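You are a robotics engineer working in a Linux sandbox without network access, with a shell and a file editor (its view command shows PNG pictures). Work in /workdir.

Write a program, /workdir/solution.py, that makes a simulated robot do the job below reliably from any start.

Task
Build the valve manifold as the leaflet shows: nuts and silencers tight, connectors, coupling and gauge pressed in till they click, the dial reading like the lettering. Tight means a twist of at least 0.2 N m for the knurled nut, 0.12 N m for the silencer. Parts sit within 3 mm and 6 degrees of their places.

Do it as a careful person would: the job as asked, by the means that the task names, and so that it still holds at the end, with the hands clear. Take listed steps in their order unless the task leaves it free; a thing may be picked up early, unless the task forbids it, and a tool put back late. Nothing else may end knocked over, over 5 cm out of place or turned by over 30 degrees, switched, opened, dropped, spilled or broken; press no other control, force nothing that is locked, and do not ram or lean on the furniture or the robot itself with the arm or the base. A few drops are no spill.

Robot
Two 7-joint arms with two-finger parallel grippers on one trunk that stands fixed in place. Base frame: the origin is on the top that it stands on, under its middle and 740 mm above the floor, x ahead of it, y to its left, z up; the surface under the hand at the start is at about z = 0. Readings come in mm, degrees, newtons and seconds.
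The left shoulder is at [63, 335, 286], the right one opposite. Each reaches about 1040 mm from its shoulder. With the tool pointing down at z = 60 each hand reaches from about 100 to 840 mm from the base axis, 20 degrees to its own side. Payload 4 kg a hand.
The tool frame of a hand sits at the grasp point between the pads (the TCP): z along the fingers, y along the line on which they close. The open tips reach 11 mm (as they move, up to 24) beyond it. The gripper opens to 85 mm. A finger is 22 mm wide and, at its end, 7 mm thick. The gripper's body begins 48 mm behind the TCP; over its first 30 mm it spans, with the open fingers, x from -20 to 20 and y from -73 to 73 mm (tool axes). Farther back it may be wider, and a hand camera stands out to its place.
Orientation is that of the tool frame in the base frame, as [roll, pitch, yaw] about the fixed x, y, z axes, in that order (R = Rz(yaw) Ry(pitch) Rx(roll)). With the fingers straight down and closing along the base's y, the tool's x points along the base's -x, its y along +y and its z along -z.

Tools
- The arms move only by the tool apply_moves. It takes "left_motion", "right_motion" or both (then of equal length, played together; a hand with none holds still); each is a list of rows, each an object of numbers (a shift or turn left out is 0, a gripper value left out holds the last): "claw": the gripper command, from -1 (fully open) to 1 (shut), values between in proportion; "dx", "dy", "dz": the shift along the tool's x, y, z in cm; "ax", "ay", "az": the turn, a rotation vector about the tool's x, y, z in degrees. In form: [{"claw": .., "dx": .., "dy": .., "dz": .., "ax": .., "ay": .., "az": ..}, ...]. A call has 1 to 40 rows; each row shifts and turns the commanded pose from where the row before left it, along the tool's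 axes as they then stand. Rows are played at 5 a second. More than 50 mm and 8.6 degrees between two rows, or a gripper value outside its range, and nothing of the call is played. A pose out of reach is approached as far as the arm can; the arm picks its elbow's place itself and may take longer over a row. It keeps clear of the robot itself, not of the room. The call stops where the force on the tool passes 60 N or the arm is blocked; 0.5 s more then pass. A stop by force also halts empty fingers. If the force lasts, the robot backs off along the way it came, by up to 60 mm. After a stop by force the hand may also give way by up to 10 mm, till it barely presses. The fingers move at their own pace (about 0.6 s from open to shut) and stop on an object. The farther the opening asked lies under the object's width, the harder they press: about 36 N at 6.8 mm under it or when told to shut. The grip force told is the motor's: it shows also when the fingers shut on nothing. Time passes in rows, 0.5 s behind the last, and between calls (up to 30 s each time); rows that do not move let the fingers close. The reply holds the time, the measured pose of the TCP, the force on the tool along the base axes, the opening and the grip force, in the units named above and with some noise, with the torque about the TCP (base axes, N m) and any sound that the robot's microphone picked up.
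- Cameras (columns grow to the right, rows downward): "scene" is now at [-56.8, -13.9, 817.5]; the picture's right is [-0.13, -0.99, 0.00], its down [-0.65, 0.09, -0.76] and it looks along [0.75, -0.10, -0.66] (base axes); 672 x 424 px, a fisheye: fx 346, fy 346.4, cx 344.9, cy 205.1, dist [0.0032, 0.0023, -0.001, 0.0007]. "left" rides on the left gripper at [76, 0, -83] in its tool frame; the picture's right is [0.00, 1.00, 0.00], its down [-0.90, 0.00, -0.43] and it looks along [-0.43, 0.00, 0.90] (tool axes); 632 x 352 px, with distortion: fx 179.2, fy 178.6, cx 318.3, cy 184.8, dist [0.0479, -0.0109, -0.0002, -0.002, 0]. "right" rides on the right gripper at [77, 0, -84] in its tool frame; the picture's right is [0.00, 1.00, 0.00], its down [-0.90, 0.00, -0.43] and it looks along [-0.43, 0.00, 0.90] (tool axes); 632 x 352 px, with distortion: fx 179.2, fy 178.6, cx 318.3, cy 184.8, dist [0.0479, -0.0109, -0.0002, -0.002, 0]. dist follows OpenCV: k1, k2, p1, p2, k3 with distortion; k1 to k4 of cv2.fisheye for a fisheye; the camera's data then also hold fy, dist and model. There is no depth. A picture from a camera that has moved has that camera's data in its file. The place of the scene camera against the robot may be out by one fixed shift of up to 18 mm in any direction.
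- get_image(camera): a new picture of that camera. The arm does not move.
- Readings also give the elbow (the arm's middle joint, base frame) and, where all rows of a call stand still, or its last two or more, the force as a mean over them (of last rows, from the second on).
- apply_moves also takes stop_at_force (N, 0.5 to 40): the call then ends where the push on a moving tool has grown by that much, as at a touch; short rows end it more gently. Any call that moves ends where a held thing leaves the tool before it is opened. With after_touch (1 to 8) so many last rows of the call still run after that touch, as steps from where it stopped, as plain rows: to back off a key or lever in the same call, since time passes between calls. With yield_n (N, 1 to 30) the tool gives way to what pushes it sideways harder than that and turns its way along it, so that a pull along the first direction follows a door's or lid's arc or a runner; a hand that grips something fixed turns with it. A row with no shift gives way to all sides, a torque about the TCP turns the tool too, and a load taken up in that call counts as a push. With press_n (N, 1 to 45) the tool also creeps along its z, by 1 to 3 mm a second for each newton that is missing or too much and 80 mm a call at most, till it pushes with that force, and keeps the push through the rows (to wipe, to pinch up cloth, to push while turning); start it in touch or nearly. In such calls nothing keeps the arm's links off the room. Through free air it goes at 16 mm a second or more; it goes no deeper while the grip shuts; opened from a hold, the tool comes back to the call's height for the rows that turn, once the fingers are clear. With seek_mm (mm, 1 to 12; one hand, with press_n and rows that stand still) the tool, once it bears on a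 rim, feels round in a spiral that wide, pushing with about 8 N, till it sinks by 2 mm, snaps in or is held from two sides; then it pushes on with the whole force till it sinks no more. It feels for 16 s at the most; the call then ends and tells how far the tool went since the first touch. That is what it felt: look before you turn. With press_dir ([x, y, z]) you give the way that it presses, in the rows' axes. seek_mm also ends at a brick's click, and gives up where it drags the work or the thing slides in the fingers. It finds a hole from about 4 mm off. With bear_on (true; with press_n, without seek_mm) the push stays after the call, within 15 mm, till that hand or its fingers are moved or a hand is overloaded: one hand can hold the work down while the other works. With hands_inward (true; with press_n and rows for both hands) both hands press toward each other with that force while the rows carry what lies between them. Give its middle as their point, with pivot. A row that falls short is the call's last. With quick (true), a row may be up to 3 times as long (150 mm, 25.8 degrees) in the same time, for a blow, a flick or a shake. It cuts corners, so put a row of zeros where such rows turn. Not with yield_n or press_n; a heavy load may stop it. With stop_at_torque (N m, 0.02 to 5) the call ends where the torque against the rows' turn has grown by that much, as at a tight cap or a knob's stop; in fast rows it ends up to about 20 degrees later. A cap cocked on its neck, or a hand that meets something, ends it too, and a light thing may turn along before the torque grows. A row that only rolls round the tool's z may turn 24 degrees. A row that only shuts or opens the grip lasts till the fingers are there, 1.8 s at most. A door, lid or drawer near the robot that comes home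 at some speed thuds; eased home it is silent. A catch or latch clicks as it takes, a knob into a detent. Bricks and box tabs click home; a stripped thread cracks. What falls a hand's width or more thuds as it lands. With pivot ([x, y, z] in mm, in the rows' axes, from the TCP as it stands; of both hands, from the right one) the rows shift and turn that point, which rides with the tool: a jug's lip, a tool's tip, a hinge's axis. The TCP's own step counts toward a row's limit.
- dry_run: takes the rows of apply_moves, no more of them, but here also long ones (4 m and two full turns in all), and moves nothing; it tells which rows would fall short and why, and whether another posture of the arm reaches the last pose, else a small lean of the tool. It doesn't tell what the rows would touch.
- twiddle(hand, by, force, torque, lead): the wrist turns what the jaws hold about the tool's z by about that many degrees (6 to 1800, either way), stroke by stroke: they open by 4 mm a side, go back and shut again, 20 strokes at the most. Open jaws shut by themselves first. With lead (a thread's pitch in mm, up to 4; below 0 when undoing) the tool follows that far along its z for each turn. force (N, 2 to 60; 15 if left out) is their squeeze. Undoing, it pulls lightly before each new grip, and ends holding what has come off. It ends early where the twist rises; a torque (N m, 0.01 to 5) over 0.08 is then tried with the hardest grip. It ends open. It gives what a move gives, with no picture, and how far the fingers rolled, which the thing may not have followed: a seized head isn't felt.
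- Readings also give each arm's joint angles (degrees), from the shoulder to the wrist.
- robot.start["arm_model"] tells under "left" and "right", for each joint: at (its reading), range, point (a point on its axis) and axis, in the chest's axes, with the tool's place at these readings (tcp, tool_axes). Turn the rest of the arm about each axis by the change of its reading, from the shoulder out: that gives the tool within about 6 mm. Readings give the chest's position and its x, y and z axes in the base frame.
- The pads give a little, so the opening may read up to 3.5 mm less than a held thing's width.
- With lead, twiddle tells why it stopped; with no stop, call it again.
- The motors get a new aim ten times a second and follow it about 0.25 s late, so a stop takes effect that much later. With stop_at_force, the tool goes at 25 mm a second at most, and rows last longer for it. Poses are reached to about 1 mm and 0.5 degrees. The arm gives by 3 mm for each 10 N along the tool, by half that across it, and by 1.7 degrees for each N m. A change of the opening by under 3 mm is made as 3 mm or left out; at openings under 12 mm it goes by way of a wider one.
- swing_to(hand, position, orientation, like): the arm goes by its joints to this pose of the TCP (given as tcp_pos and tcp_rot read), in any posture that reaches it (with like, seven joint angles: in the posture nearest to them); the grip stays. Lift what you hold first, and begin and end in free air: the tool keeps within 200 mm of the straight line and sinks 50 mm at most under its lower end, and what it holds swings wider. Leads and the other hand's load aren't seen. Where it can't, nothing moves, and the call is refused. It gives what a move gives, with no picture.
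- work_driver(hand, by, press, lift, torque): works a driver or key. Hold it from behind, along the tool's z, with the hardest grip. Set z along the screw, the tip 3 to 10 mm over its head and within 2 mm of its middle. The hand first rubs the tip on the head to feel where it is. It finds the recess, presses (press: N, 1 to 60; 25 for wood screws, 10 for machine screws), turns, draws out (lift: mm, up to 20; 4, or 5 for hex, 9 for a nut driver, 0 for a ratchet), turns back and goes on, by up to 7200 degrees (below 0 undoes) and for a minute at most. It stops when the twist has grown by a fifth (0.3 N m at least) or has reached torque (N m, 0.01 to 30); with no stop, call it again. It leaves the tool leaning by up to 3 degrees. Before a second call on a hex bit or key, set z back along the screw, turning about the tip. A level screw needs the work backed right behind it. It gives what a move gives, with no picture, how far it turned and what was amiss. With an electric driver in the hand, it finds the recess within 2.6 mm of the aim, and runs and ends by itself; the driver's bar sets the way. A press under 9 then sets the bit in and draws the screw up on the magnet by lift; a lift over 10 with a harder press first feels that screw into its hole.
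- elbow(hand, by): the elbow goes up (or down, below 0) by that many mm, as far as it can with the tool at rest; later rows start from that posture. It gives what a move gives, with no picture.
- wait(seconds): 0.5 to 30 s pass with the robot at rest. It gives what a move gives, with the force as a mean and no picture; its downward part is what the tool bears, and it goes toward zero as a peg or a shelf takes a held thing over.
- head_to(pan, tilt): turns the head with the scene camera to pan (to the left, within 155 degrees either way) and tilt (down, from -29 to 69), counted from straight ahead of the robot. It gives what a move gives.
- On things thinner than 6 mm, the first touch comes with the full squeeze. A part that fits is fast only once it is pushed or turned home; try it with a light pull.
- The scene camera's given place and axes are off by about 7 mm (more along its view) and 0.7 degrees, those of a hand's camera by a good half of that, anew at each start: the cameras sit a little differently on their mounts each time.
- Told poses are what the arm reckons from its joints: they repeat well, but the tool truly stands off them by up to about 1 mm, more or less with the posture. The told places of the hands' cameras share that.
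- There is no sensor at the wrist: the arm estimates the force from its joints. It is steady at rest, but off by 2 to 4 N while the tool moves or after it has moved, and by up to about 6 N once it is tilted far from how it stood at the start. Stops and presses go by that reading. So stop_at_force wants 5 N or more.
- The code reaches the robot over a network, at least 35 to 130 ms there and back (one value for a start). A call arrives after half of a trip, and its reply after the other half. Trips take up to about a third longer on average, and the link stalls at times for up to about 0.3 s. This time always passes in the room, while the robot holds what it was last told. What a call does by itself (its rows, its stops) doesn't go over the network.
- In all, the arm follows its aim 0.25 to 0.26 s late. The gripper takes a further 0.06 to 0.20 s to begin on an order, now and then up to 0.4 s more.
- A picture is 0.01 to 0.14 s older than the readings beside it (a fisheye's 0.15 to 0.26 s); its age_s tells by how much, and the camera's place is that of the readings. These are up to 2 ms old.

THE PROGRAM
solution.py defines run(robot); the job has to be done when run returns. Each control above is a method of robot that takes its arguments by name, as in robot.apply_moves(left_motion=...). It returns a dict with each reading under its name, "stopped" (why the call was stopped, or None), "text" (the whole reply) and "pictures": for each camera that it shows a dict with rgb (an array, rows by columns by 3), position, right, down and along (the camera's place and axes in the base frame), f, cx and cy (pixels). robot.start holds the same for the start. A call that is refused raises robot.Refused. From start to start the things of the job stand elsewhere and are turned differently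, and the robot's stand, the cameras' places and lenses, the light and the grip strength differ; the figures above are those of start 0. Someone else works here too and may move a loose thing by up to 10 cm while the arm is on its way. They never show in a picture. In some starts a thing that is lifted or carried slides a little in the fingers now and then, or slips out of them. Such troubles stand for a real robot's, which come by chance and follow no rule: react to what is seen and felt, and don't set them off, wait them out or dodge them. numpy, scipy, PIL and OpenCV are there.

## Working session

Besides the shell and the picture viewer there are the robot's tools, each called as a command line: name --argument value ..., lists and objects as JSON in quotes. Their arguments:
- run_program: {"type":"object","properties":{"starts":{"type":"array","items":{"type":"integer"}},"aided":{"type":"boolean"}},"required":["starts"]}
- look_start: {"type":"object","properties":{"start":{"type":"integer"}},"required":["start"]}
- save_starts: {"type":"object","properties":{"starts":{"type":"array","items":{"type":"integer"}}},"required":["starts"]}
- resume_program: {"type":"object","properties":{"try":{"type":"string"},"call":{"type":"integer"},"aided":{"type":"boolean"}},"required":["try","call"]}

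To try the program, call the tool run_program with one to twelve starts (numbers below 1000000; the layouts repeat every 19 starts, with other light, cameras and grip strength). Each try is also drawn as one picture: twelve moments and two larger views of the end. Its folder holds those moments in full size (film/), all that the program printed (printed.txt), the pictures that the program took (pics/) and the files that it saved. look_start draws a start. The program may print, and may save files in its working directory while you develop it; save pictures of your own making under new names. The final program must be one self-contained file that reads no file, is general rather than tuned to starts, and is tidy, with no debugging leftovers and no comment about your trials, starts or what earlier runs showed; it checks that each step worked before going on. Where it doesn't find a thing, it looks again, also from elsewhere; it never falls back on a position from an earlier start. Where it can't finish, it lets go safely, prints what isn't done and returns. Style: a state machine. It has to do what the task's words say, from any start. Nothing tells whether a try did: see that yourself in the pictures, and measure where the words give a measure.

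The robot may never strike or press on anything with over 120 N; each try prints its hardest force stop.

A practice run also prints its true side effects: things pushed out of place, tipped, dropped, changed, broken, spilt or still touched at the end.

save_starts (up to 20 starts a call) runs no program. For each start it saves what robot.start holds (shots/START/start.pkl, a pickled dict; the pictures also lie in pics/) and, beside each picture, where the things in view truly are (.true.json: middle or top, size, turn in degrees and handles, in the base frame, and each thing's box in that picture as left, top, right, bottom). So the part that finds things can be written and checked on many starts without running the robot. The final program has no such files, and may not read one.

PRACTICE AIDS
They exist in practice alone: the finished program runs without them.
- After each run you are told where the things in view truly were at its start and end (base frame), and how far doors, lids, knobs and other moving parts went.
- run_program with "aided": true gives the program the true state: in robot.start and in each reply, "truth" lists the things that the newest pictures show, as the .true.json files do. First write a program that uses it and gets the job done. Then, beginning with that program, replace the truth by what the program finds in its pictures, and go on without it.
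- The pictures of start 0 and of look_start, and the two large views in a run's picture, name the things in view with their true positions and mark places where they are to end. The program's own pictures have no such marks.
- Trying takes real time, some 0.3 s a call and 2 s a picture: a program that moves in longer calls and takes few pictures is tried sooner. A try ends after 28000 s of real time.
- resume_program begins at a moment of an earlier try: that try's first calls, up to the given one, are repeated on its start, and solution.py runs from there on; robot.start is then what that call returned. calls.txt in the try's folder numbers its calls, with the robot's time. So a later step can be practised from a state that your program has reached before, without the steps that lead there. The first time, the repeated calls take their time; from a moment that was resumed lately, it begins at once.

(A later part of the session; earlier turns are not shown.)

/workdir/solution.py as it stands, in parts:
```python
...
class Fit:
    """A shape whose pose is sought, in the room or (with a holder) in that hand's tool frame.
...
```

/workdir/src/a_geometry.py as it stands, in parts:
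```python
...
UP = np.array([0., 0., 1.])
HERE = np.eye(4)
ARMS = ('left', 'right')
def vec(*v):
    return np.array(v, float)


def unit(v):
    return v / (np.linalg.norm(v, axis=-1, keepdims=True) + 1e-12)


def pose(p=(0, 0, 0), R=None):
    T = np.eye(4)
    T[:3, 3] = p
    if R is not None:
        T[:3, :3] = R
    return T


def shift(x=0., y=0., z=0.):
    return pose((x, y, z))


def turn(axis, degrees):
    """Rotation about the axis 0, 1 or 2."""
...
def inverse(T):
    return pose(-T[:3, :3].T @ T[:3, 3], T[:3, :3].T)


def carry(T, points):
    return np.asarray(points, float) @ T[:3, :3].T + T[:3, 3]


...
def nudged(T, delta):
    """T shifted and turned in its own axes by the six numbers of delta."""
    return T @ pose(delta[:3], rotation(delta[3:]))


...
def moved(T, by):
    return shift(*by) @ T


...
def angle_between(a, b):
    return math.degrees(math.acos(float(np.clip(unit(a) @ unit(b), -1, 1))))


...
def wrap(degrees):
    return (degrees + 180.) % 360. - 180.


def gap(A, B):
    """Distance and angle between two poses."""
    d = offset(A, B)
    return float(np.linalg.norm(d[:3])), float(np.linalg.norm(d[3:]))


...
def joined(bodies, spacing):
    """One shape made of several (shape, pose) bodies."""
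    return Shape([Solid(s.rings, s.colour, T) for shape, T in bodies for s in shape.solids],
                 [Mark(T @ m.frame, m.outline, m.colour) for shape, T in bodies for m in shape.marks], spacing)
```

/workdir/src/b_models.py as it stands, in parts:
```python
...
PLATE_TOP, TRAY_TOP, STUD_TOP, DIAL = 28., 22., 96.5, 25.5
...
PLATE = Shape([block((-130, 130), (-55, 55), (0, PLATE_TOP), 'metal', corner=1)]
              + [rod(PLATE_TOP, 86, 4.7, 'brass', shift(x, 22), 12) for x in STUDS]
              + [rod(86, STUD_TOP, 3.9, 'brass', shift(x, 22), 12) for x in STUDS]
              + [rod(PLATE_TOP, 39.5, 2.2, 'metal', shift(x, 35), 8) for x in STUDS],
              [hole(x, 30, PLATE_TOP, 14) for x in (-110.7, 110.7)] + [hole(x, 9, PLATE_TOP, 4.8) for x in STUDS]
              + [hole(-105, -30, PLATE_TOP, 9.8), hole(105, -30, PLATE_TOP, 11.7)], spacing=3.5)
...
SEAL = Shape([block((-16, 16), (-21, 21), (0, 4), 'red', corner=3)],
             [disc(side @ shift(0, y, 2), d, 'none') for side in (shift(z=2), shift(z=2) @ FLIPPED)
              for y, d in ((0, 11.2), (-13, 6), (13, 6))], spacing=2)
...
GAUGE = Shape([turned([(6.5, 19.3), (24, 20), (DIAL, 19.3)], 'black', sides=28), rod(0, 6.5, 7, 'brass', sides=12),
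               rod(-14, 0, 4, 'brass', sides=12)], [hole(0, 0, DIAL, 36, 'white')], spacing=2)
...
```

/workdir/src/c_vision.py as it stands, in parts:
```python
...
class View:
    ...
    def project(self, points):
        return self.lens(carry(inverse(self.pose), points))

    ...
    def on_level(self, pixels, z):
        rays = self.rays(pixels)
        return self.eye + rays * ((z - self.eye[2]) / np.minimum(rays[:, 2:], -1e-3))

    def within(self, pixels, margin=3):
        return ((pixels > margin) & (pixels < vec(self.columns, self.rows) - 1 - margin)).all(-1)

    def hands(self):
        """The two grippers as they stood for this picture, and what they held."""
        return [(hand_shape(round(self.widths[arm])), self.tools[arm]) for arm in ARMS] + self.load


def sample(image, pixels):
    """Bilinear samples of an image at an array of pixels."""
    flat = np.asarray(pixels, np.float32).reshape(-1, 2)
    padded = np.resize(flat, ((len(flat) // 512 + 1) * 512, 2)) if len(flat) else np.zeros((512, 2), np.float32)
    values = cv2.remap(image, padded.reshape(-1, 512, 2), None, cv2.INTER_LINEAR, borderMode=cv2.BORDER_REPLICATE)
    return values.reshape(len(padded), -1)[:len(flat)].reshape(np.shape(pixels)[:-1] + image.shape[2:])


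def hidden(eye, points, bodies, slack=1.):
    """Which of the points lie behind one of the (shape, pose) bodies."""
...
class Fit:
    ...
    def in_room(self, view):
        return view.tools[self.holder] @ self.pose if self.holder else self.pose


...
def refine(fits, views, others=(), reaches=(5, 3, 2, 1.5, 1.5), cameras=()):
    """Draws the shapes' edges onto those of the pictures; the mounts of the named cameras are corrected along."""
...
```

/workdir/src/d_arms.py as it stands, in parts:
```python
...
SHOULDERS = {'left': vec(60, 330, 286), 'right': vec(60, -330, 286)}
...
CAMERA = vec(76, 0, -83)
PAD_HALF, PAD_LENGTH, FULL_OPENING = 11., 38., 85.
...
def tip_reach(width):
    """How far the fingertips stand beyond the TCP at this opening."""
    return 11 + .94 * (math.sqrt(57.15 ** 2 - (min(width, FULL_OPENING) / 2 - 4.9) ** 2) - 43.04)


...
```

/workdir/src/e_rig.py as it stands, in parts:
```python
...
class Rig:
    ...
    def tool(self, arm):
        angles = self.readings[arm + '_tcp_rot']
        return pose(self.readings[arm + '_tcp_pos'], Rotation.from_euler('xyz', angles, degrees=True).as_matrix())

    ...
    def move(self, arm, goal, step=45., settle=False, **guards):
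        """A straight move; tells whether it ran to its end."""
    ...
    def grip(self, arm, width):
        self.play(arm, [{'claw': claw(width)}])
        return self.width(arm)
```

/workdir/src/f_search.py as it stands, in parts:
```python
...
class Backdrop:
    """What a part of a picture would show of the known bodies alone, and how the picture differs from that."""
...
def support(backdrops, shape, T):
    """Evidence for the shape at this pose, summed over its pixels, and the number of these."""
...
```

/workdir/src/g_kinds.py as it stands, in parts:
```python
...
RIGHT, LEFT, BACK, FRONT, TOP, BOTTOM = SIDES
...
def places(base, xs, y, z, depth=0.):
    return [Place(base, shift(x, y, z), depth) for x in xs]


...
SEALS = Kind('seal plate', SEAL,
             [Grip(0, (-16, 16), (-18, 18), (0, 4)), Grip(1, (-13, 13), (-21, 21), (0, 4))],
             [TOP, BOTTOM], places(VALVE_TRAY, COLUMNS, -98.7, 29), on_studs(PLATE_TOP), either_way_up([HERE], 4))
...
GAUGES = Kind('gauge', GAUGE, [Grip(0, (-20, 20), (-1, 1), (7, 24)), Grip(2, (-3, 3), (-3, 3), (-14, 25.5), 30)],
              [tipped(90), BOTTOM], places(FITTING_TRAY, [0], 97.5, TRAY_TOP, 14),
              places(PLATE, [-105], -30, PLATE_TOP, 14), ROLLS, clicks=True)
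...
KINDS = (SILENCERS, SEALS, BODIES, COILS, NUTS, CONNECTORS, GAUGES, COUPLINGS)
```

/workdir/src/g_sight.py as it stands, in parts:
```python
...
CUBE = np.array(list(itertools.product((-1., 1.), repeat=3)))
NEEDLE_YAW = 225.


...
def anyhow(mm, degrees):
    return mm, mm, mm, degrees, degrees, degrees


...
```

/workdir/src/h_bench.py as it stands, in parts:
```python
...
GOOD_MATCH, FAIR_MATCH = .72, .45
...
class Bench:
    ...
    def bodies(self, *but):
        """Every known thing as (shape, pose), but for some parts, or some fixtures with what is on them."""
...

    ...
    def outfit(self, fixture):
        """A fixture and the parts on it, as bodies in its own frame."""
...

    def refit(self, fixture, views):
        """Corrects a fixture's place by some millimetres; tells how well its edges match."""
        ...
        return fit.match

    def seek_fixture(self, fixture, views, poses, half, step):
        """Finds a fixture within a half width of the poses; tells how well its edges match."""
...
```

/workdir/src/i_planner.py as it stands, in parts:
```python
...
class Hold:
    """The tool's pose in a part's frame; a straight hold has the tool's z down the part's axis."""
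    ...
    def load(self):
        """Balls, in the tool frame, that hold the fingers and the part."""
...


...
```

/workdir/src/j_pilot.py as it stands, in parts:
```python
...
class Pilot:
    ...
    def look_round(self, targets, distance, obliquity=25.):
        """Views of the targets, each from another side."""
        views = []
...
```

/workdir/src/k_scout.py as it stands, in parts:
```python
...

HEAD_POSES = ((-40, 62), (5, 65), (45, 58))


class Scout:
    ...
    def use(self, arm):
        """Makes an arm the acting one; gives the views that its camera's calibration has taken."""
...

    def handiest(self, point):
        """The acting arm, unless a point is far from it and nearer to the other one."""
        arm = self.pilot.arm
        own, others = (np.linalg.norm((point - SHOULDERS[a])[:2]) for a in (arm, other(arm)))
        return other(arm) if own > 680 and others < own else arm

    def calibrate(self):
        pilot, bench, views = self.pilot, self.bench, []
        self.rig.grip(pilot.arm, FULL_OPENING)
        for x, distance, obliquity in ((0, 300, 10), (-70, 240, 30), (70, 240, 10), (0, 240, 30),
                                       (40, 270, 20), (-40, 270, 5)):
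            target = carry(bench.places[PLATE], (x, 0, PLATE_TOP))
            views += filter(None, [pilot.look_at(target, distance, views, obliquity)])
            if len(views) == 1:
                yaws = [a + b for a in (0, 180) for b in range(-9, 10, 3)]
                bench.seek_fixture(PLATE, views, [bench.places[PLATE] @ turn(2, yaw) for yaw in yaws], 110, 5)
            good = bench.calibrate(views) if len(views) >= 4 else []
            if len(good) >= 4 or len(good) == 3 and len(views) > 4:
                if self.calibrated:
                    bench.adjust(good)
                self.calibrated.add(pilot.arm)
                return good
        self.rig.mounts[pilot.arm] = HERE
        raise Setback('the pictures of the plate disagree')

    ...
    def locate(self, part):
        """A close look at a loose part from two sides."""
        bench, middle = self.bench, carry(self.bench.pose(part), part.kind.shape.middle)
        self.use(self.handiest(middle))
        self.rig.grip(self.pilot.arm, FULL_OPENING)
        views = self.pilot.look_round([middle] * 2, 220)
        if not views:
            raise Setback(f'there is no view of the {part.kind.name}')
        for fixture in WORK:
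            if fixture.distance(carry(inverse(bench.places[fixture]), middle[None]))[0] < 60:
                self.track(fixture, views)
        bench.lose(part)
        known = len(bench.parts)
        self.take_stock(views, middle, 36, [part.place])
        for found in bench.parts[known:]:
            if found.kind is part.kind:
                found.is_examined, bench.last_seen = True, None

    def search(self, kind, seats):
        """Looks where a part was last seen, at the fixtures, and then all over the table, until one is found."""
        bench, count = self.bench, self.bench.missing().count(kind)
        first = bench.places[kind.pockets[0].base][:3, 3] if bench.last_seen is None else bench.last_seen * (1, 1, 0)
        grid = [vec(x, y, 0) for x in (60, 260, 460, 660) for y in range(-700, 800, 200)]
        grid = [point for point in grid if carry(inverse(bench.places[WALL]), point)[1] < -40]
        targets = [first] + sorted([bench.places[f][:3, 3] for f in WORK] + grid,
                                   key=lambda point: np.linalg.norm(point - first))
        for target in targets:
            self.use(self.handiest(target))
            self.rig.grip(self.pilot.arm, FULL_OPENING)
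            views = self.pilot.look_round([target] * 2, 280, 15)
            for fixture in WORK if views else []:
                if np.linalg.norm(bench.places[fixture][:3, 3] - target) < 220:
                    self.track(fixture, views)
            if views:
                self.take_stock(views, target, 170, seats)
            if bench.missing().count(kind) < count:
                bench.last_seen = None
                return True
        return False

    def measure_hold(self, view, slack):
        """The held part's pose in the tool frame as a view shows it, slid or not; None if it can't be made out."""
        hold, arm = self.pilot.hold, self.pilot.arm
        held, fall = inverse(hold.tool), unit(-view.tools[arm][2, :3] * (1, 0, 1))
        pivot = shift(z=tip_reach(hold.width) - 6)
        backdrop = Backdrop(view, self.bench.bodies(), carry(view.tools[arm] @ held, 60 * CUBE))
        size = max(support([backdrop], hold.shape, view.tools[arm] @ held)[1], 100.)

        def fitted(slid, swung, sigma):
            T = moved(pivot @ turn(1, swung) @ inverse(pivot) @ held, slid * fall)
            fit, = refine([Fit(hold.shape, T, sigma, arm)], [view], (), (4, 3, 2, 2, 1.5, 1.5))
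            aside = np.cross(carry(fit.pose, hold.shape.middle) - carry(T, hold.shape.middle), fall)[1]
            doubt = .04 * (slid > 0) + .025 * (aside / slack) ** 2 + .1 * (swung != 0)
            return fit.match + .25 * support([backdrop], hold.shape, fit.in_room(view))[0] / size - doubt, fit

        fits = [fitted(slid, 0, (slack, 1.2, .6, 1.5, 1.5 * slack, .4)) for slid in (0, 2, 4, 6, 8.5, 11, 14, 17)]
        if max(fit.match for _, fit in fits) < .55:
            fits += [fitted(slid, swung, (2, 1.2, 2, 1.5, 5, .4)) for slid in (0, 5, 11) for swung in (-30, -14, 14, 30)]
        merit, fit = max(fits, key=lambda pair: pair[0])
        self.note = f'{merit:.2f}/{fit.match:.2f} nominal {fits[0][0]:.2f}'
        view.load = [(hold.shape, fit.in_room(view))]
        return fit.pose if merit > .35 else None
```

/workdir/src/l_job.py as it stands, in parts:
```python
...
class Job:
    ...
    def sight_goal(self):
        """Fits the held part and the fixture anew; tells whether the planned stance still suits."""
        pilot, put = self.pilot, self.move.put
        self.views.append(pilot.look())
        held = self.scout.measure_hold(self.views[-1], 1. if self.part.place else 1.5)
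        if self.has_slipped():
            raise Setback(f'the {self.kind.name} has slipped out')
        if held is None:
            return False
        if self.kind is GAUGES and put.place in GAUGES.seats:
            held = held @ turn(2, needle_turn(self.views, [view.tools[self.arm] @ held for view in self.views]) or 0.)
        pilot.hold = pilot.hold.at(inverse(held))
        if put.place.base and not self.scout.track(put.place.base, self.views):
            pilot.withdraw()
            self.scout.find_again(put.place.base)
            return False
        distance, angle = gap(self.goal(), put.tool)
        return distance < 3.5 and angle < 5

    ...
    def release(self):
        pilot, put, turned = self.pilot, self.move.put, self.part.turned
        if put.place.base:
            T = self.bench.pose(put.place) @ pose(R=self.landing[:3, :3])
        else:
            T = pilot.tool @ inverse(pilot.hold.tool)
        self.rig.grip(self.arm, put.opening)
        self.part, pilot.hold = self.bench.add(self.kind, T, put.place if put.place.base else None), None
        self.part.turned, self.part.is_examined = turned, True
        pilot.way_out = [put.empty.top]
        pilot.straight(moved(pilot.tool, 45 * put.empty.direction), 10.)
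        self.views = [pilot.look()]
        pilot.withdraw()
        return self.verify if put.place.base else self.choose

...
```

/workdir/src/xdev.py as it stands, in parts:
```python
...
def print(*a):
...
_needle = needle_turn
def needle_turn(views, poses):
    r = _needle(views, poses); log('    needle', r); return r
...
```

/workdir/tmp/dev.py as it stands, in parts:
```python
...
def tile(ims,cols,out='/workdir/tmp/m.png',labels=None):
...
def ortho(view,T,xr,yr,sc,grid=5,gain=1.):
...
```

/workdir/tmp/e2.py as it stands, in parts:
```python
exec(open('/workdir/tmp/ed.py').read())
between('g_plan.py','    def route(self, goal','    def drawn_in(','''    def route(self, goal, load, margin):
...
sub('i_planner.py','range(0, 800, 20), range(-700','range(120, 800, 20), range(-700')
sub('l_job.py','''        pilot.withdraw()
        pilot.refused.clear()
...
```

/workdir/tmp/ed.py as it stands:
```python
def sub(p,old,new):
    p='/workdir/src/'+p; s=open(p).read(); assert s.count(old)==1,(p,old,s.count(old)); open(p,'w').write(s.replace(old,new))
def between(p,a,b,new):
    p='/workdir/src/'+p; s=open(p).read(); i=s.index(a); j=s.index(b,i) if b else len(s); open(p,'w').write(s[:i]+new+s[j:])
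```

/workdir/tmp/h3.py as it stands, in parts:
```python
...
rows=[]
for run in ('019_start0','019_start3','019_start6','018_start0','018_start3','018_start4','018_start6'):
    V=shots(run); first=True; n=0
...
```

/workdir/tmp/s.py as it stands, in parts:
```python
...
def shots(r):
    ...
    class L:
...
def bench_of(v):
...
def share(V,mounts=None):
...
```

```bash
cd /workdir && cat > tmp/h4.py <<'E'
exec(open('/workdir/tmp/s.py').read())
def hyp(view,b,hold,arm,falls,sig):
    held=inverse(hold.tool); sh=hold.shape
    backdrop = Backdrop(view, b.bodies(), carry(view.tools[arm] @ held, 60 * CUBE))
    size = max(support([backdrop], sh, view.tools[arm] @ held)[1], 100.)
    out=[]
    for slid in [vec(0,0,0)]+[s*f for f in falls for s in (2.5,5,8,11,14,17)]:
        T=moved(held,slid); fit,=refine([Fit(sh,T,sig,arm)],[view],(),(4,3,2,2,1.5,1.5))
        out.append((slid,carry(fit.pose,sh.middle)-carry(T,sh.middle),fit.match+.25*support([backdrop],sh,fit.in_room(view))[0]/size))
    return out
rows=[]
for run in ('019_start0','019_start3','019_start6','018_start4','018_start6'):
    V=shots(run); first=True
    for i in range(1,min(len(V),175)):
        v=V[i]
        if not v.raw['hold']: first=True; continue
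        if first: h0=v.raw['hold']; first=False; f0=unit(-V[i-1].tools[v.camera][2,:3]*(1,0,1))
        kind=KINDS[v.raw['kind']]; sh=kind.shape; held=inverse(h0[0]); tool=v.tools[v.camera]; m=carry(tool@held,sh.middle)
        c=[(np.linalg.norm(np.array(t['centre'])-m),k,t) for k,t in enumerate(v.raw.get('truth') or []) if 'centre' in t]
        nom=carry(held,sh.middle); true=None if not c or min(c)[0]>22 else carry(inverse(tool),min(c)[2]['centre'])-nom
        f1=unit(-tool[2,:3]*(1,0,1)); falls=[f1]+[f0]*(angle_between(f0,f1)>20)
        ray=unit((nom-carry(inverse(tool),v.eye))*(1,0,1))
        rows.append((run,i,kind.name,true,ray,hyp(v,bench_of(v),Hold(sh,*h0),v.camera,falls,(1.5,1.2,1.5,1.5,1.5,.4))))
pickle.dump(rows,open('/workdir/tmp/h4.pkl','wb'))
E
time python tmp/h4.py; cat > tmp/h5.py <<'E'
exec(open('/workdir/tmp/s.py').read())
rows=pickle.load(open('/workdir/tmp/h4.pkl','rb'))
def est(r,thr,k=.03,G=vec(1,0,.4)):
    ac=np.cross(vec(0,1,0),r[4])
    best=max(r[5],key=lambda h:h[2]-thr*(h[0]@h[0]>0)-k*(h[1]@ac)**2-.004*np.linalg.norm(h[0]))
    return best[0]+G*ac*(best[1]@ac)/(G@ac**2),best[0]
for thr in (.04,.08,.12,.16,.2,9):
  for k in (.02,.05):
    E=np.array([np.hypot(*(est(r,thr,k)[0]-r[3])[::2]) for r in rows if r[3] is not None])
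    print(thr,k,E.mean().round(2),np.percentile(E,[50,90,97,100]),sum(est(r,thr,k)[1].any() for r in rows))
print([(r[0][-1],r[1],r[2][:4],est(r,.12,.05)[0].round(1).tolist(),r[3] is not None and r[3].round(1).tolist()) for r in rows if est(r,.12,.05)[1].any() or r[3] is not None and np.hypot(*(est(r,.12,.05)[0]-r[3])[::2])>2])
E
python tmp/h5.py
```

```text
0.04 0.02 0.96 [0.81 1.73 2.83 4.99] 22
0.04 0.05 0.98 [0.81 1.75 2.83 4.99] 20
0.08 0.02 0.92 [0.81 1.59 2.63 3.57] 17
0.08 0.05 0.94 [0.81 1.71 2.66 3.57] 17
0.12 0.02 0.9 [0.8  1.54 2.39 3.57] 16
0.12 0.05 0.94 [0.81 1.71 2.66 3.57] 16
0.16 0.02 0.9 [0.8  1.54 2.39 3.57] 15
0.16 0.05 0.94 [0.81 1.71 2.66 3.57] 15
0.2 0.02 0.9 [0.8  1.54 2.39 3.57] 13
0.2 0.05 0.94 [0.81 1.71 2.66 3.57] 13
9 0.02 0.97 [0.81 1.8  2.84 3.6 ] 0
9 0.05 0.97 [0.81 1.8  2.84 3.6 ] 0
[('0', 73, 'valv', [-0.4, 0.0, 4.9], [0.9, 0.2, 2.7]), ('0', 74, 'valv', [-0.3, 0.0, 4.8], [0.6, -0.4, 3.3]), ('0', 75, 'valv', [1.1, -0.0, 2.8], [0.2, -0.1, 3.5]), ('3', 126, 'conn', [-0.7, 0.0, 4.8], [2.0, -0.3, 2.7]), ('3', 127, 'conn', [-0.8, 0.0, 4.7], [1.8, -0.5, 2.3]), ('3', 138, 'gaug', [-3.4, -0.0, 3.6], False), ('3', 139, 'gaug', [-8.8, -0.0, 10.2], False), ('3', 140, 'gaug', [-5.2, -0.0, 5.8], False), ('3', 141, 'gaug', [-7.3, -0.0, 7.9], False), ('3', 142, 'gaug', [-3.4, -0.0, 3.6], False), ('3', 143, 'gaug', [-5.2, -0.0, 5.8], False), ('3', 144, 'gaug', [-5.2, -0.0, 5.8], False), ('3', 145, 'gaug', [-3.4, -0.0, 3.6], False), ('3', 146, 'gaug', [-8.5, -0.0, 10.6], False), ('3', 147, 'gaug', [-8.8, -0.0, 10.6], False), ('3', 163, 'gaug', [-2.0, 0.0, 1.7], False), ('6', 137, 'conn', [0.5, 0.0, 0.1], [3.0, 0.1, -1.1]), ('6', 138, 'conn', [0.8, 0.0, 0.2], [3.6, 0.3, -0.8]), ('6', 156, 'conn', [0.8, 0.0, 0.2], [3.0, -0.1, -1.1]), ('6', 31, 'seal', [-0.2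, 0.0, -0.1], [1.3, -0.5, -1.7]), ('6', 33, 'seal', [-0.5, 0.0, -0.2], [1.1, 0.3, -1.5])]
real	0m39.390s
user	0m57.037s
sys	0m2.625s
```

```bash
cd /workdir && cat > tmp/e3.py <<'E'
exec(open('/workdir/tmp/ed.py').read())
between('k_scout.py','    def measure_hold(',None,'''    def measure_hold(self, view, taken_at):
        """The held part's pose in the tool frame as a view shows it; None if it can't be made out.

        A picture tells little about shifts along the line of sight, so only a clear gain counts as a slide.
        """
        hold, arm = self.pilot.hold, self.pilot.arm
        shape, held, tool = hold.shape, inverse(hold.tool), view.tools[arm]
        across = unit(np.cross(BACK, carry(held, shape.middle) - CAMERA))
        give = HOLD_PLAY * across / (HOLD_PLAY @ across ** 2)
        pivot = shift(z=tip_reach(hold.width) - 6)
        backdrop = Backdrop(view, self.bench.bodies(), carry(tool @ held, 60 * CUBE))
        size = max(support([backdrop], shape, tool @ held)[1], 100.)

        def fitted(slide, swing, sigma):
            T = moved(pivot @ turn(1, swing) @ inverse(pivot) @ held, slide)
            fit, = refine([Fit(shape, T, sigma, arm)], [view], (), (4, 3, 2, 2, 1.5, 1.5))
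            error = (carry(fit.pose, shape.middle) - carry(T, shape.middle)) * (1, 0, 1)
            doubt = .15 * slide.any() + .004 * np.linalg.norm(slide) + .025 * (error @ across) ** 2 + .1 * bool(swing)
            merit = fit.match + .25 * support([backdrop], shape, fit.in_room(view))[0] / size - doubt
            return merit, fit.match, moved(fit.pose, (error @ across) * give - error)

        falls = [unit(-T[2, :3] * (1, 0, 1)) for T in (tool, taken_at)]
        falls = falls[:1 + (angle_between(*falls) > 20)]
        slides = [0 * UP] + [mm * fall for fall in falls for mm in (-6, -3, 2.5, 5, 8, 11, 14, 17)]
        fits = [fitted(slide, 0, (1.5, 1.2, 1.5, 1.5, 1.5, .4)) for slide in slides]
        if max(match for _, match, _ in fits) < .55:
            fits += [fitted(mm * falls[0], swing, (2, 1.2, 2, 1.5, 5, .4))
                     for mm in (0, 5, 11) for swing in (-30, -14, 14, 30)]
        merit, match, T = max(fits, key=lambda fit: fit[0])
        self.note = f'{merit:.2f}/{match:.2f} nominal {fits[0][0]:.2f}'
        view.load = [(shape, tool @ T)]
        return T if merit > .3 else None
''')
sub('k_scout.py','(45, 58))\n','(45, 58))\nHOLD_PLAY = vec(1, 0, .4)\n')
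sub('l_job.py','self.views[-1], 1. if self.part.place else 1.5)','self.views[-1], self.move.take.tool)')
sub('l_job.py','''        if put.place.base:
            T = self.bench.pose(put.place) @ pose(R=self.landing[:3, :3])
        else:
            T = pilot.tool @ inverse(pilot.hold.tool)
''','''        T = self.bench.pose(put.place) @ pose(R=self.landing[:3, :3])
''')
E
python tmp/e3.py; cat > tmp/s1.py <<'E'
exec(open('/workdir/tmp/s.py').read())
acc=[]
for run in ('019_start0','019_start3','019_start6','018_start4','018_start6'):
    V=shots(run); ims=[]
    for i in range(10,60):
        v=V[i]
        if v.tag!='approach' or v.raw['kind']!=1: continue
        b=bench_of(v)
        for p in b.parts:
            if p.kind is SEALS and p.place in SEALS.pockets:
                T=b.pose(p)
                if np.linalg.norm(v.eye-T[:3,3])<190 and not hidden(v.eye,carry(T,SEAL.corners),v.hands()).any() and v.within(v.project(carry(T,SEAL.corners))).all():
                    f,=refine([Fit(SEAL,T,on_level(2,3))],[v],b.bodies(p))
                    ims.append(ortho(v,f.pose@shift(z=4),(-22,22),(-27,27),7,grid=0).astype(float))
    if ims: acc.append(np.mean(ims,0).astype(np.uint8)); print(run,len(ims))
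tile(acc,5)
E
python tmp/s1.py
```

```text
019_start0 3
019_start3 5
019_start6 3Traceback (most recent call last):
  File "/workdir/tmp/s1.py", line 6, in <module>
    v=V[i]
      ~^^^
  File "<string>", line 10, in __getitem__
IndexError: list index out of range
```

View /workdir/tmp/m.png

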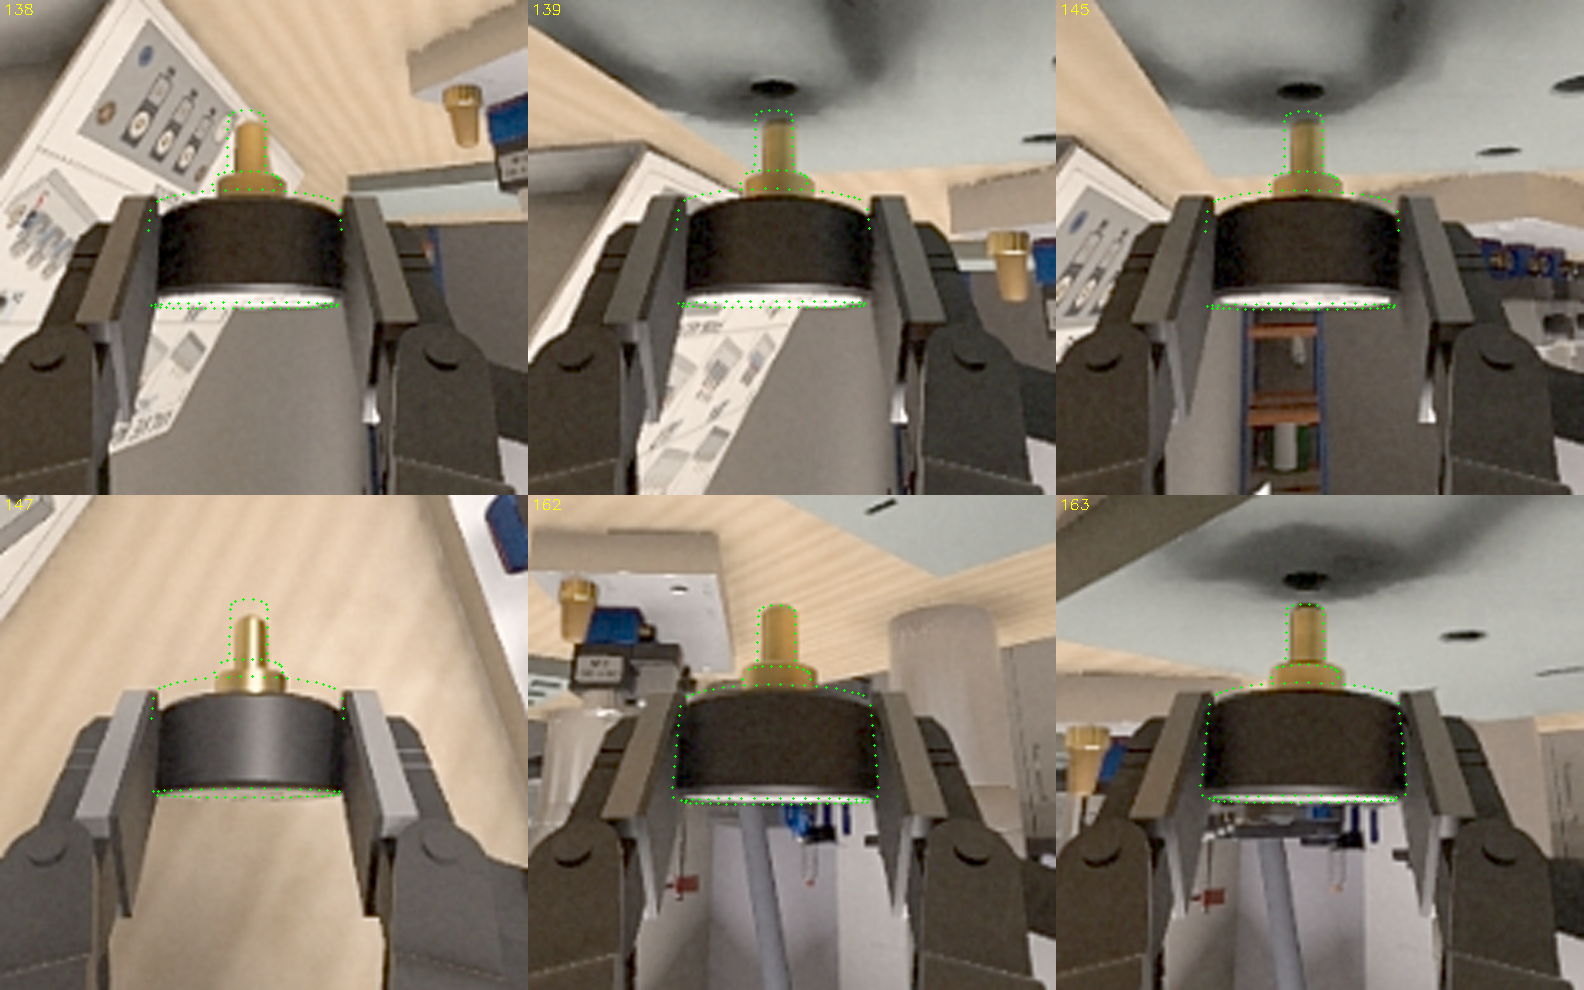

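```bash
cd /workdir && sed -i 's/range(10,60)/range(10,min(60,len(V)))/; s/,7,grid=0/,5,grid=0/' tmp/s1.py && python tmp/s1.py
```

```text
019_start0 3
019_start3 5
019_start6 3
018_start4 1
018_start6 4
```

View /workdir/tmp/m.png

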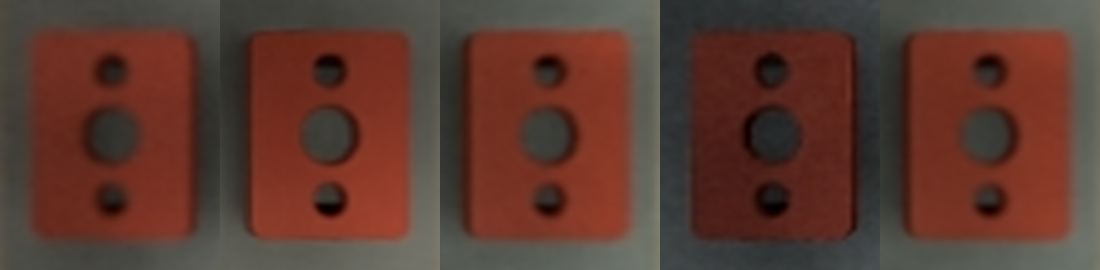

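```bash
cd /workdir && cat > tmp/e4.py <<'E'
exec(open('/workdir/tmp/ed.py').read())
between('k_scout.py','    def handiest(','    def calibrate(','''    def look_round(self, point, distance, obliquity):
        """Two views of a point; the other arm takes them if it is nearer and the acting one can't."""
        nearest = min(ARMS, key=lambda arm: np.linalg.norm(point - SHOULDERS[arm]))
        for arm in dict.fromkeys((self.pilot.arm, nearest)):
            self.use(arm)
            self.rig.grip(arm, FULL_OPENING)
            views = self.pilot.look_round([point] * 2, distance, obliquity)
            if len(views) == 2:
                break
        return views

''')
sub('k_scout.py','''        self.use(self.handiest(middle))
        self.rig.grip(self.pilot.arm, FULL_OPENING)
        views = self.pilot.look_round([middle] * 2, 220)
''','''        views = self.look_round(middle, 220, 25)
''')
sub('k_scout.py','''            self.use(self.handiest(target))
            self.rig.grip(self.pilot.arm, FULL_OPENING)
            views = self.pilot.look_round([target] * 2, 280, 15)
''','''            views = self.look_round(target, 280, 15)
''')
E
python tmp/e4.py; cat > tmp/c3.py <<'E'
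exec(open('/workdir/tmp/s.py').read())
rng=np.random.default_rng(1)
for run,ids in (('019_start8',(3,4,5,6)),('019_start0',(89,90,91,92)),('019_start0',(3,4,5,6)),('019_start3',(3,4,5,6)),('019_start6',(3,4,5,6)),('019_start6',(124,125,126,127)),('018_start4',(3,4,5,6))):
    S=shots(run); V=share([S[i] for i in ids],S[ids[0]].mounts); cam=V[0].camera; b=bench_of(V[1]); b.calibrate(V); true=V[0].mounts[cam]; P=b.places[PLATE]; told=[v.told for v in V]; out=[]
    for k in range(4):
        e=rng.choice([-1,1],6)*vec(8,8,19,.8,.8,.8)*rng.uniform(.6,1,6)
        for v,t in zip(V,told): v.told=t@true@nudged(HERE,e)
        V[0].mounts[cam]=HERE; b=bench_of(V[0])
        b.seek_fixture(PLATE, V[:1], [b.places[PLATE] @ turn(2, a+c) for a in (0,180) for c in range(-9,10,3)], 110, 5)
        g=b.calibrate(V); out.append(f'{len(g)}:{gap(nudged(HERE,e)@V[0].mounts[cam],HERE)[0]:.1f}/{gap(P,b.places[PLATE])[1]:.0f}')
    print(run,out,flush=True)
E
time python tmp/c3.py
```

```text
019_start8 ['4:0.1/0', '0:16.6/1', '0:20.7/1', '0:18.1/1']
019_start0 ['0:19.8/0', '4:0.2/0', '4:0.2/0', '0:19.6/1']
019_start0 ['4:0.5/0', '0:19.8/1', '4:0.2/0', '0:20.3/0']
019_start3 ['0:18.8/0', '4:0.2/0', '0:17.8/0', '4:0.3/0']
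019_start6 ['0:15.9/1', '4:0.1/0', '0:20.4/0', '0:14.5/1']
019_start6 ['4:0.1/0', '0:14.9/2', '4:0.1/0', '0:18.1/0']
018_start4 ['0:20.5/0', '4:0.1/0', '0:15.8/1', '0:18.7/0']
real	1m34.855s
user	2m8.548s
sys	0m3.597s
```

```bash
cd /workdir && cat > tmp/e5.py <<'E'
exec(open('/workdir/tmp/ed.py').read())
between('h_bench.py','    def calibrate(self, views):','            if len(sightings) < 2:','''    def calibrate(self, views):
        """Corrects a hand camera's mount and the plate's place from pictures of the plate; gives those that agree."""
        shape, others = joined(self.outfit(PLATE), 3.5), self.bodies(PLATE)
        for half, depths in ((32, (0, -16, 16)), (8, [0])):
            start, sightings = self.places[PLATE], {}
            for view in views:
                self.seek_fixture(PLATE, [view], [start], half, 4)
                T, self.places[PLATE] = self.places[PLATE], start
                fits = [Fit(shape, moved(T, depth * unit(T[:3, 3] - view.eye)), anyhow(12, 1.5)) for depth in depths]
                fit = max((refine([fit], [view], others, (9, 7, 5, 4, 3, 2, 2, 1.5))[0] for fit in fits),
                          key=lambda fit: fit.match)
                if fit.match > GOOD_MATCH:
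                    sightings[view] = fit.pose
''')
E
python tmp/e5.py; time python tmp/c3.py
```

```text
019_start8 ['4:0.1/0', '4:0.2/0', '4:0.4/0', '4:0.4/0']
019_start0 ['4:0.1/0', '4:0.2/0', '4:0.2/0', '4:0.2/0']
019_start0 ['4:0.5/0', '0:19.8/1', '4:0.2/0', '4:0.5/0']
019_start3 ['4:0.3/0', '4:0.2/0', '4:0.3/0', '4:0.3/0']
019_start6 ['0:15.9/1', '4:0.2/0', '0:20.4/0', '4:0.1/0']
019_start6 ['4:0.1/0', '4:0.2/0', '4:0.1/0', '4:0.1/0']
018_start4 ['4:0.2/0', '4:0.1/0', '4:0.1/0', '4:0.0/0']
real	1m51.759s
user	2m31.896s
sys	0m4.059s
```

```bash
cd /workdir && sed -i 's/((32, (0, -16, 16))/((44, (0, -16, 16))/' src/h_bench.py && cat > tmp/d1.py <<'E'
exec(open('/workdir/tmp/s.py').read())
V=shots('019_start3'); ims=[]
for i in (167,169,170,len(V)-3,len(V)-2,len(V)-1):
    v=V[i]; b=bench_of(v)
    if i==167: T=b.pose([p for p in b.parts if p.kind is GAUGES][0])
    elif i==169: T=v.tools[v.camera]@inverse(v.raw['hold'][0])
    else: T=b.pose(GAUGES.seats[0])
    ims.append(ortho(v,T@shift(z=DIAL),(-26,26),(-26,26),5,grid=0)); print(i,needle_turn([v],[T]))
tile(ims,6)
E
python tmp/d1.py; ls runs/019_start3 runs/019_start3/film | head -30
```

```text
167 -0.698897220763115
169 2.5691567528964754
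170 -0.6261913875785581
176 -52.651668558717745
177 6.923739621758472
178 6.584910719602732
runs/019_start3:
calls.txt
film
film.png
log.txt
pics
printed.txt
shots.pkl
solution.py

runs/019_start3/film:
00_0s.png
01_63s.png
02_117s.png
03_196s.png
04_320s.png
05_492s.png
06_679s.png
07_970s.png
08_1202s.png
09_1492s.png
10_1742s.png
11_2131s.png
```

View /workdir/tmp/m.png

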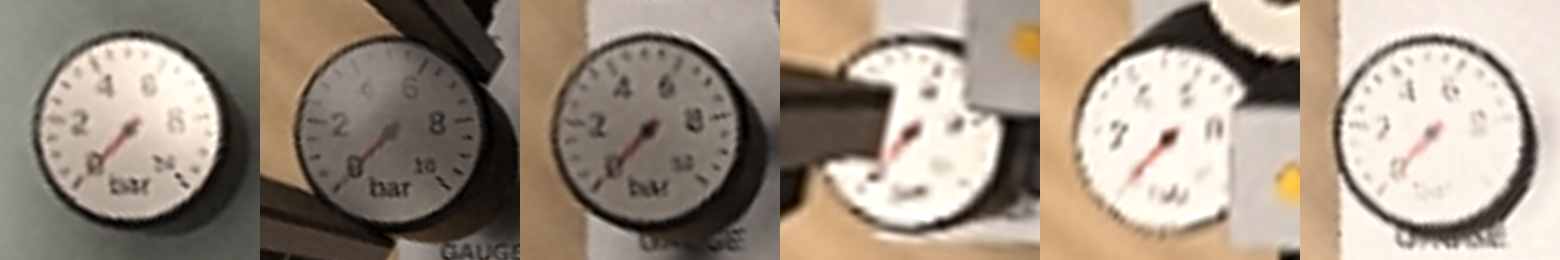

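```bash
cd /workdir && cat > tmp/d1.py <<'E'
exec(open('/workdir/tmp/s.py').read())
V=shots('019_start3'); ims=[]; L=[]
for i in (170,173,174,175,177,178):
    v=V[i]; b=bench_of(v); part=[p for p in b.parts if p.kind is GAUGES][0]
    b.refit(PLATE,[v]); T=b.pose(GAUGES.seats[0])
    f,=refine([Fit(GAUGE,T,on_level(2,.01))],[v],b.bodies(part)); 
    im=ortho(v,f.pose@shift(z=DIAL),(-26,26),(-34,26),7,grid=0); c=np.array([26*7,26*7])
    for a in (225,):
        d=np.array([np.cos(np.radians(a)),-np.sin(np.radians(a))]); cv2.line(im,tuple((c+d*7*14).astype(int)),tuple((c+d*7*24).astype(int)),(0,255,0),1);cv2.line(im,tuple((c-d*7*6).astype(int)),tuple((c-d*7*24).astype(int)),(0,255,0),1)
    ims.append(im); L.append(f'{i} {needle_turn([v],[f.pose])} '[:10]+f' {np.linalg.norm(v.eye-T[:3,3]):.0f} {angle_between(v.eye-T[:3,3],UP):.0f}')
tile(ims[:1]+ims[4:],3,labels=L[:1]+L[4:]); print(L)
print([ (t['name'],t.get('turned')) for t in V[178].raw['truth']])
E
python tmp/d1.py
```

```text
['170 2.1103 185 23', '173 168.12 352 52', '174 None  308 65', '175 None  321 62', '177 0.9199 303 38', '178 0.4820 245 13']
[('valve manifold', None), ('seal plate', None), ('valve body', None), ('solenoid coil', None), ('seal plate', None), ('valve body', None), ('solenoid coil', None), ('seal plate', None), ('valve body', None), ('solenoid coil', None), ('knurled nut', None), ('coil connector', None), ('knurled nut', None), ('coil connector', None), ('knurled nut', None), ('coil connector', None)]
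```

View /workdir/tmp/m.png

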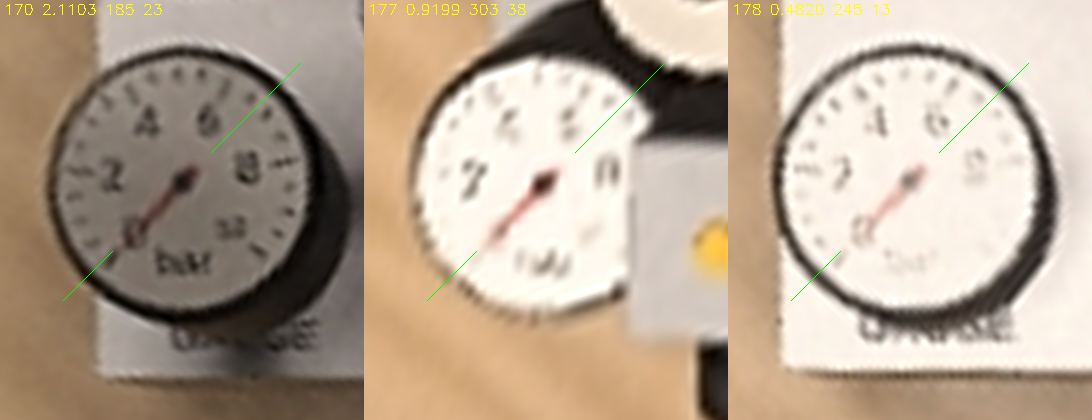

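```bash
cd /workdir && cat > tmp/d2.py <<'E'
exec(open('/workdir/tmp/s.py').read())
V=shots('019_start3'); ims=[]
for i in (167,169,170):
    v=V[i]; b=bench_of(v)
    if i==167: T=b.pose([p for p in b.parts if p.kind is GAUGES][0])
    elif i==169: T=v.tools[v.camera]@inverse(v.raw['hold'][0])
    else: T=b.pose(GAUGES.seats[0])
    def pol(dx,dy):
        a=np.radians(np.arange(0,360,.25)); r=np.arange(21,0,-.125)[:,None]
        P=carry(T,np.stack(np.broadcast_arrays(dx+r*np.cos(a),dy+r*np.sin(a),DIAL),-1))
        return sample(v.rgb.astype(np.float32),v.project(P))
    best=min(((pol(dx,dy)[150:].mean(),dx,dy) for dx in np.arange(-1.2,1.3,.3) for dy in np.arange(-1.2,1.3,.3))); print(best)
    im=np.ascontiguousarray(pol(*best[1:])[:,:,::-1]); im=np.clip(im*220/np.median(im),0,255).astype(np.uint8)
    for k in range(21): x=int((225-13.5*k)%360*4); cv2.line(im,(x,0),(x,12+8*(k%4==0)),(0,255,0),1)
    for r in (5,10,15): cv2.line(im,(0,(21-r)*8),(20,(21-r)*8),(0,0,255),1)
    ims.append(im)
tile(ims,1)
E
python tmp/d2.py
```

```text
(np.float32(130.3119), np.float64(-0.2999999999999998), np.float64(2.220446049250313e-16))
(np.float32(75.279076), np.float64(2.220446049250313e-16), np.float64(-0.5999999999999999))
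(np.float32(57.857666), np.float64(-0.5999999999999999), np.float64(2.220446049250313e-16))
```

View /workdir/tmp/m.png

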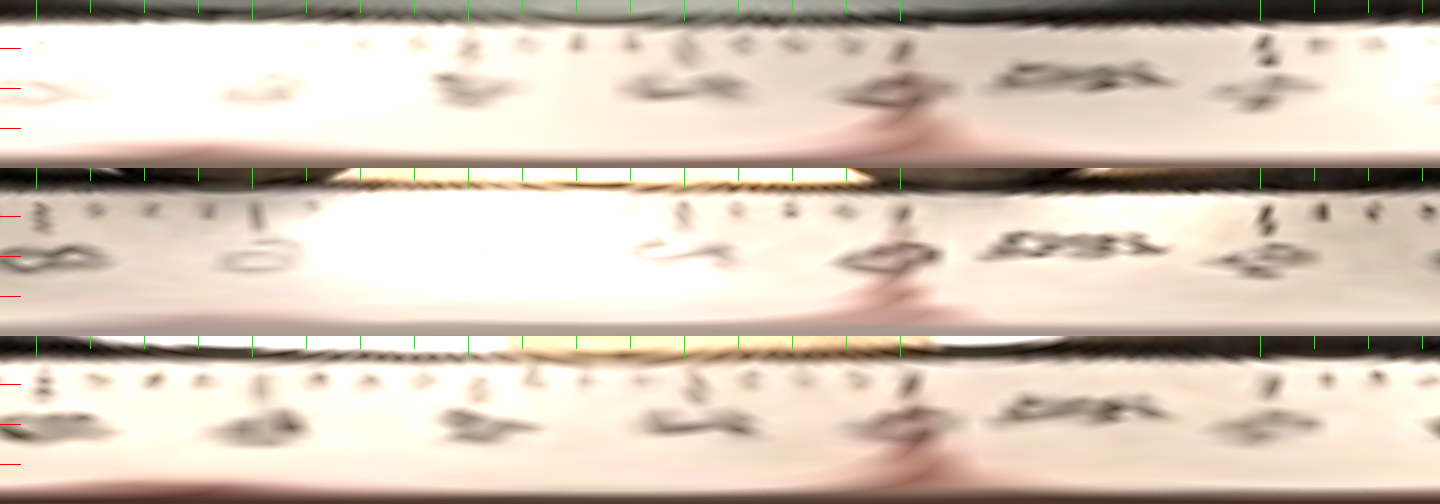

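```bash
cd /workdir && cat > tmp/e6.py <<'E'
exec(open('/workdir/tmp/ed.py').read())
between('g_sight.py','def needle_turn(',None,'''def dial_turn(views, poses):
    """How far a gauge is turned from the pose that it has in each view, by needle and scale; None if they aren't seen."""
    turns, centres = np.arange(-180, 180), np.mgrid[-1.5:1.6:.5, -1.5:1.6:.5, :1].reshape(3, -1).T
    points = np.array([carry(turn(2, a), DIAL_PRINT) for a in turns]) + centres[:, None, None, None]
    profile = np.zeros(len(turns))
    for view, T in zip(views, poses):
        if unit(view.eye - carry(T, (0, 0, DIAL))) @ T[:3, 2] > .55:
            tones = sample(view.tones[..., 1:].mean(-1), view.project(carry(T, points)))
            profile += np.clip(tones[..., 1:].min(-1) - tones[..., 0], -.3, 1.2).mean(-1).max(0)
    return float(turns[profile.argmax()]) if profile.max() > .2 else None
''')
sub('g_sight.py','NEEDLE_YAW = 225.\n','''# The gauge's needle and the ticks of its scale, as angle and radius; each point comes with two blank ones beside it.
DIAL_INK = [(225, r) for r in np.arange(-1, 9, .5)] + [(225 - 13.5 * k, 15.5) for k in range(21)]
DIAL_PRINT = np.array([carry(turn(2, a), [(r, side, DIAL) for side in (0, -1.8, 1.8)]) for a, r in DIAL_INK])
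''')
E
python tmp/e6.py; sed -i 's/needle_turn/dial_turn/g' src/l_job.py src/xdev.py; cat > tmp/d3.py <<'E'
exec(open('/workdir/tmp/s.py').read())
import inspect
src=open('/workdir/src/g_sight.py').read(); exec(src[src.index('def dial_turn'):].replace("return float(turns[profile.argmax()]) if profile.max() > .2 else None","k=profile.argmax(); return turns[k],round(profile[k],2),round(profile[np.abs(wrap(turns-turns[k]))>7].max(),2)"))
rng=np.random.default_rng(0)
V=shots('019_start3'); t=time.time()
for i in (164,165,166,167,168,169,170,176,177,178):
    v=V[i]; b=bench_of(v)
    T=v.tools[v.camera]@inverse(v.raw['hold'][0]) if v.raw['hold'] else b.pose([p for p in b.parts if p.kind is GAUGES][0])
    print(i,round(np.linalg.norm(v.eye-T[:3,3])),round(angle_between(v.eye-T[:3,3],UP)),[tuple(map(float,dial_turn([v],[T@shift(*rng.uniform(-.8,.8,2)*(k>0))]))) for k in range(4)])
print((time.time()-t)/40)
for run in ('019_start0','019_start6','018_start4','018_start6','018_start0'):
    V=shots(run); b=bench_of(V[14]); g=[p for p in b.parts if p.kind is GAUGES]
    if g and g[0].place:
        T=b.pose(g[0]); print(run,[(round(np.linalg.norm(v.eye-T[:3,3])),*map(float,dial_turn([v],[T]))) for v in share(V[8:min(len(V),40)],V[14].mounts) if v.within(v.project(T[None,:3,3]),30)[0] and np.linalg.norm(v.eye-T[:3,3])<290 and angle_between(v.eye-T[:3,3],UP)<48 and not hidden(v.eye,carry(T,[(0,0,26)]),v.hands())[0]])
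E
python tmp/d3.py
```

```text
164 142 60 [(-180.0, 0.0, 0.0), (-180.0, 0.0, 0.0), (-180.0, 0.0, 0.0), (-180.0, 0.0, 0.0)]
165 219 18 [(-45.0, 0.9, 0.67), (-46.0, 0.92, 0.62), (-46.0, 0.93, 0.61), (-46.0, 0.9, 0.67)]
166 219 18 [(0.0, 0.72, 0.44), (1.0, 0.71, 0.49), (0.0, 0.72, 0.43), (0.0, 0.71, 0.43)]
167 185 21 [(1.0, 0.91, 0.59), (1.0, 0.92, 0.61), (1.0, 0.92, 0.6), (1.0, 0.92, 0.61)]
168 144 28 [(1.0, 0.93, 0.59), (1.0, 0.95, 0.59), (1.0, 0.94, 0.6), (1.0, 0.96, 0.6)]
169 145 29 [(1.0, 0.9, 0.56), (1.0, 0.92, 0.57), (0.0, 0.89, 0.57), (1.0, 0.92, 0.56)]
170 185 23 [(3.0, 1.03, 0.67), (3.0, 1.02, 0.67), (3.0, 1.0, 0.67), (3.0, 1.01, 0.65)]
176 277 30 [(-156.0, 0.32, 0.3), (177.0, 0.32, 0.31), (-156.0, 0.31, 0.31), (-157.0, 0.33, 0.27)]
177 302 38 [(2.0, 0.68, 0.55), (4.0, 0.61, 0.51), (2.0, 0.68, 0.55), (4.0, 0.61, 0.51)]
178 245 13 [(3.0, 0.71, 0.49), (3.0, 0.7, 0.5), (3.0, 0.73, 0.46), (3.0, 0.74, 0.49)]
0.2254670798778534
019_start0 [(276, -1.0, 0.59, 0.38), (216, 0.0, 0.76, 0.5), (271, -1.0, 0.43, 0.3), (229, -1.0, 0.66, 0.45), (266, -1.0, 0.34, 0.22), (223, 0.0, 0.76, 0.51), (158, 0.0, 1.2, 0.91), (103, 0.0, 0.98, 0.7), (217, 0.0, 0.56, 0.48), (145, 1.0, 0.76, 0.56)]
018_start4 [(279, 1.0, 0.38, 0.31), (277, 0.0, 0.73, 0.48), (223, 0.0, 1.05, 0.73), (178, 0.0, 1.16, 0.9), (195, 0.0, 0.87, 0.71), (274, 0.0, 0.6, 0.53), (204, 0.0, 1.08, 0.73), (233, 3.0, 0.58, 0.44), (210, 0.0, 1.15, 0.83), (192, 0.0, 1.2, 0.95), (260, -1.0, 0.79, 0.63), (259, 0.0, 1.06, 0.76), (202, 1.0, 1.19, 0.89), (272, 0.0, 1.16, 0.82), (213, -1.0, 1.2, 0.99), (248, 0.0, 1.19, 0.94)]
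018_start0 [(276, -1.0, 0.58, 0.37), (216, 0.0, 0.74, 0.51), (271, 0.0, 0.43, 0.28), (164, 1.0, 0.93, 0.7), (230, -1.0, 0.62, 0.43), (186, 0.0, 0.8, 0.56), (268, -1.0, 0.52, 0.35), (257, 0.0, 0.6, 0.39), (217, 0.0, 0.82, 0.54), (253, 0.0, 0.63, 0.43), (207, 0.0, 0.96, 0.7), (156, 0.0, 1.18, 0.87), (258, 0.0, 0.83, 0.51), (284, -2.0, 0.41, 0.28), (209, 0.0, 0.83, 0.6), (181, 0.0, 0.98, 0.67), (132, 0.0, 1.06, 0.77)]
```

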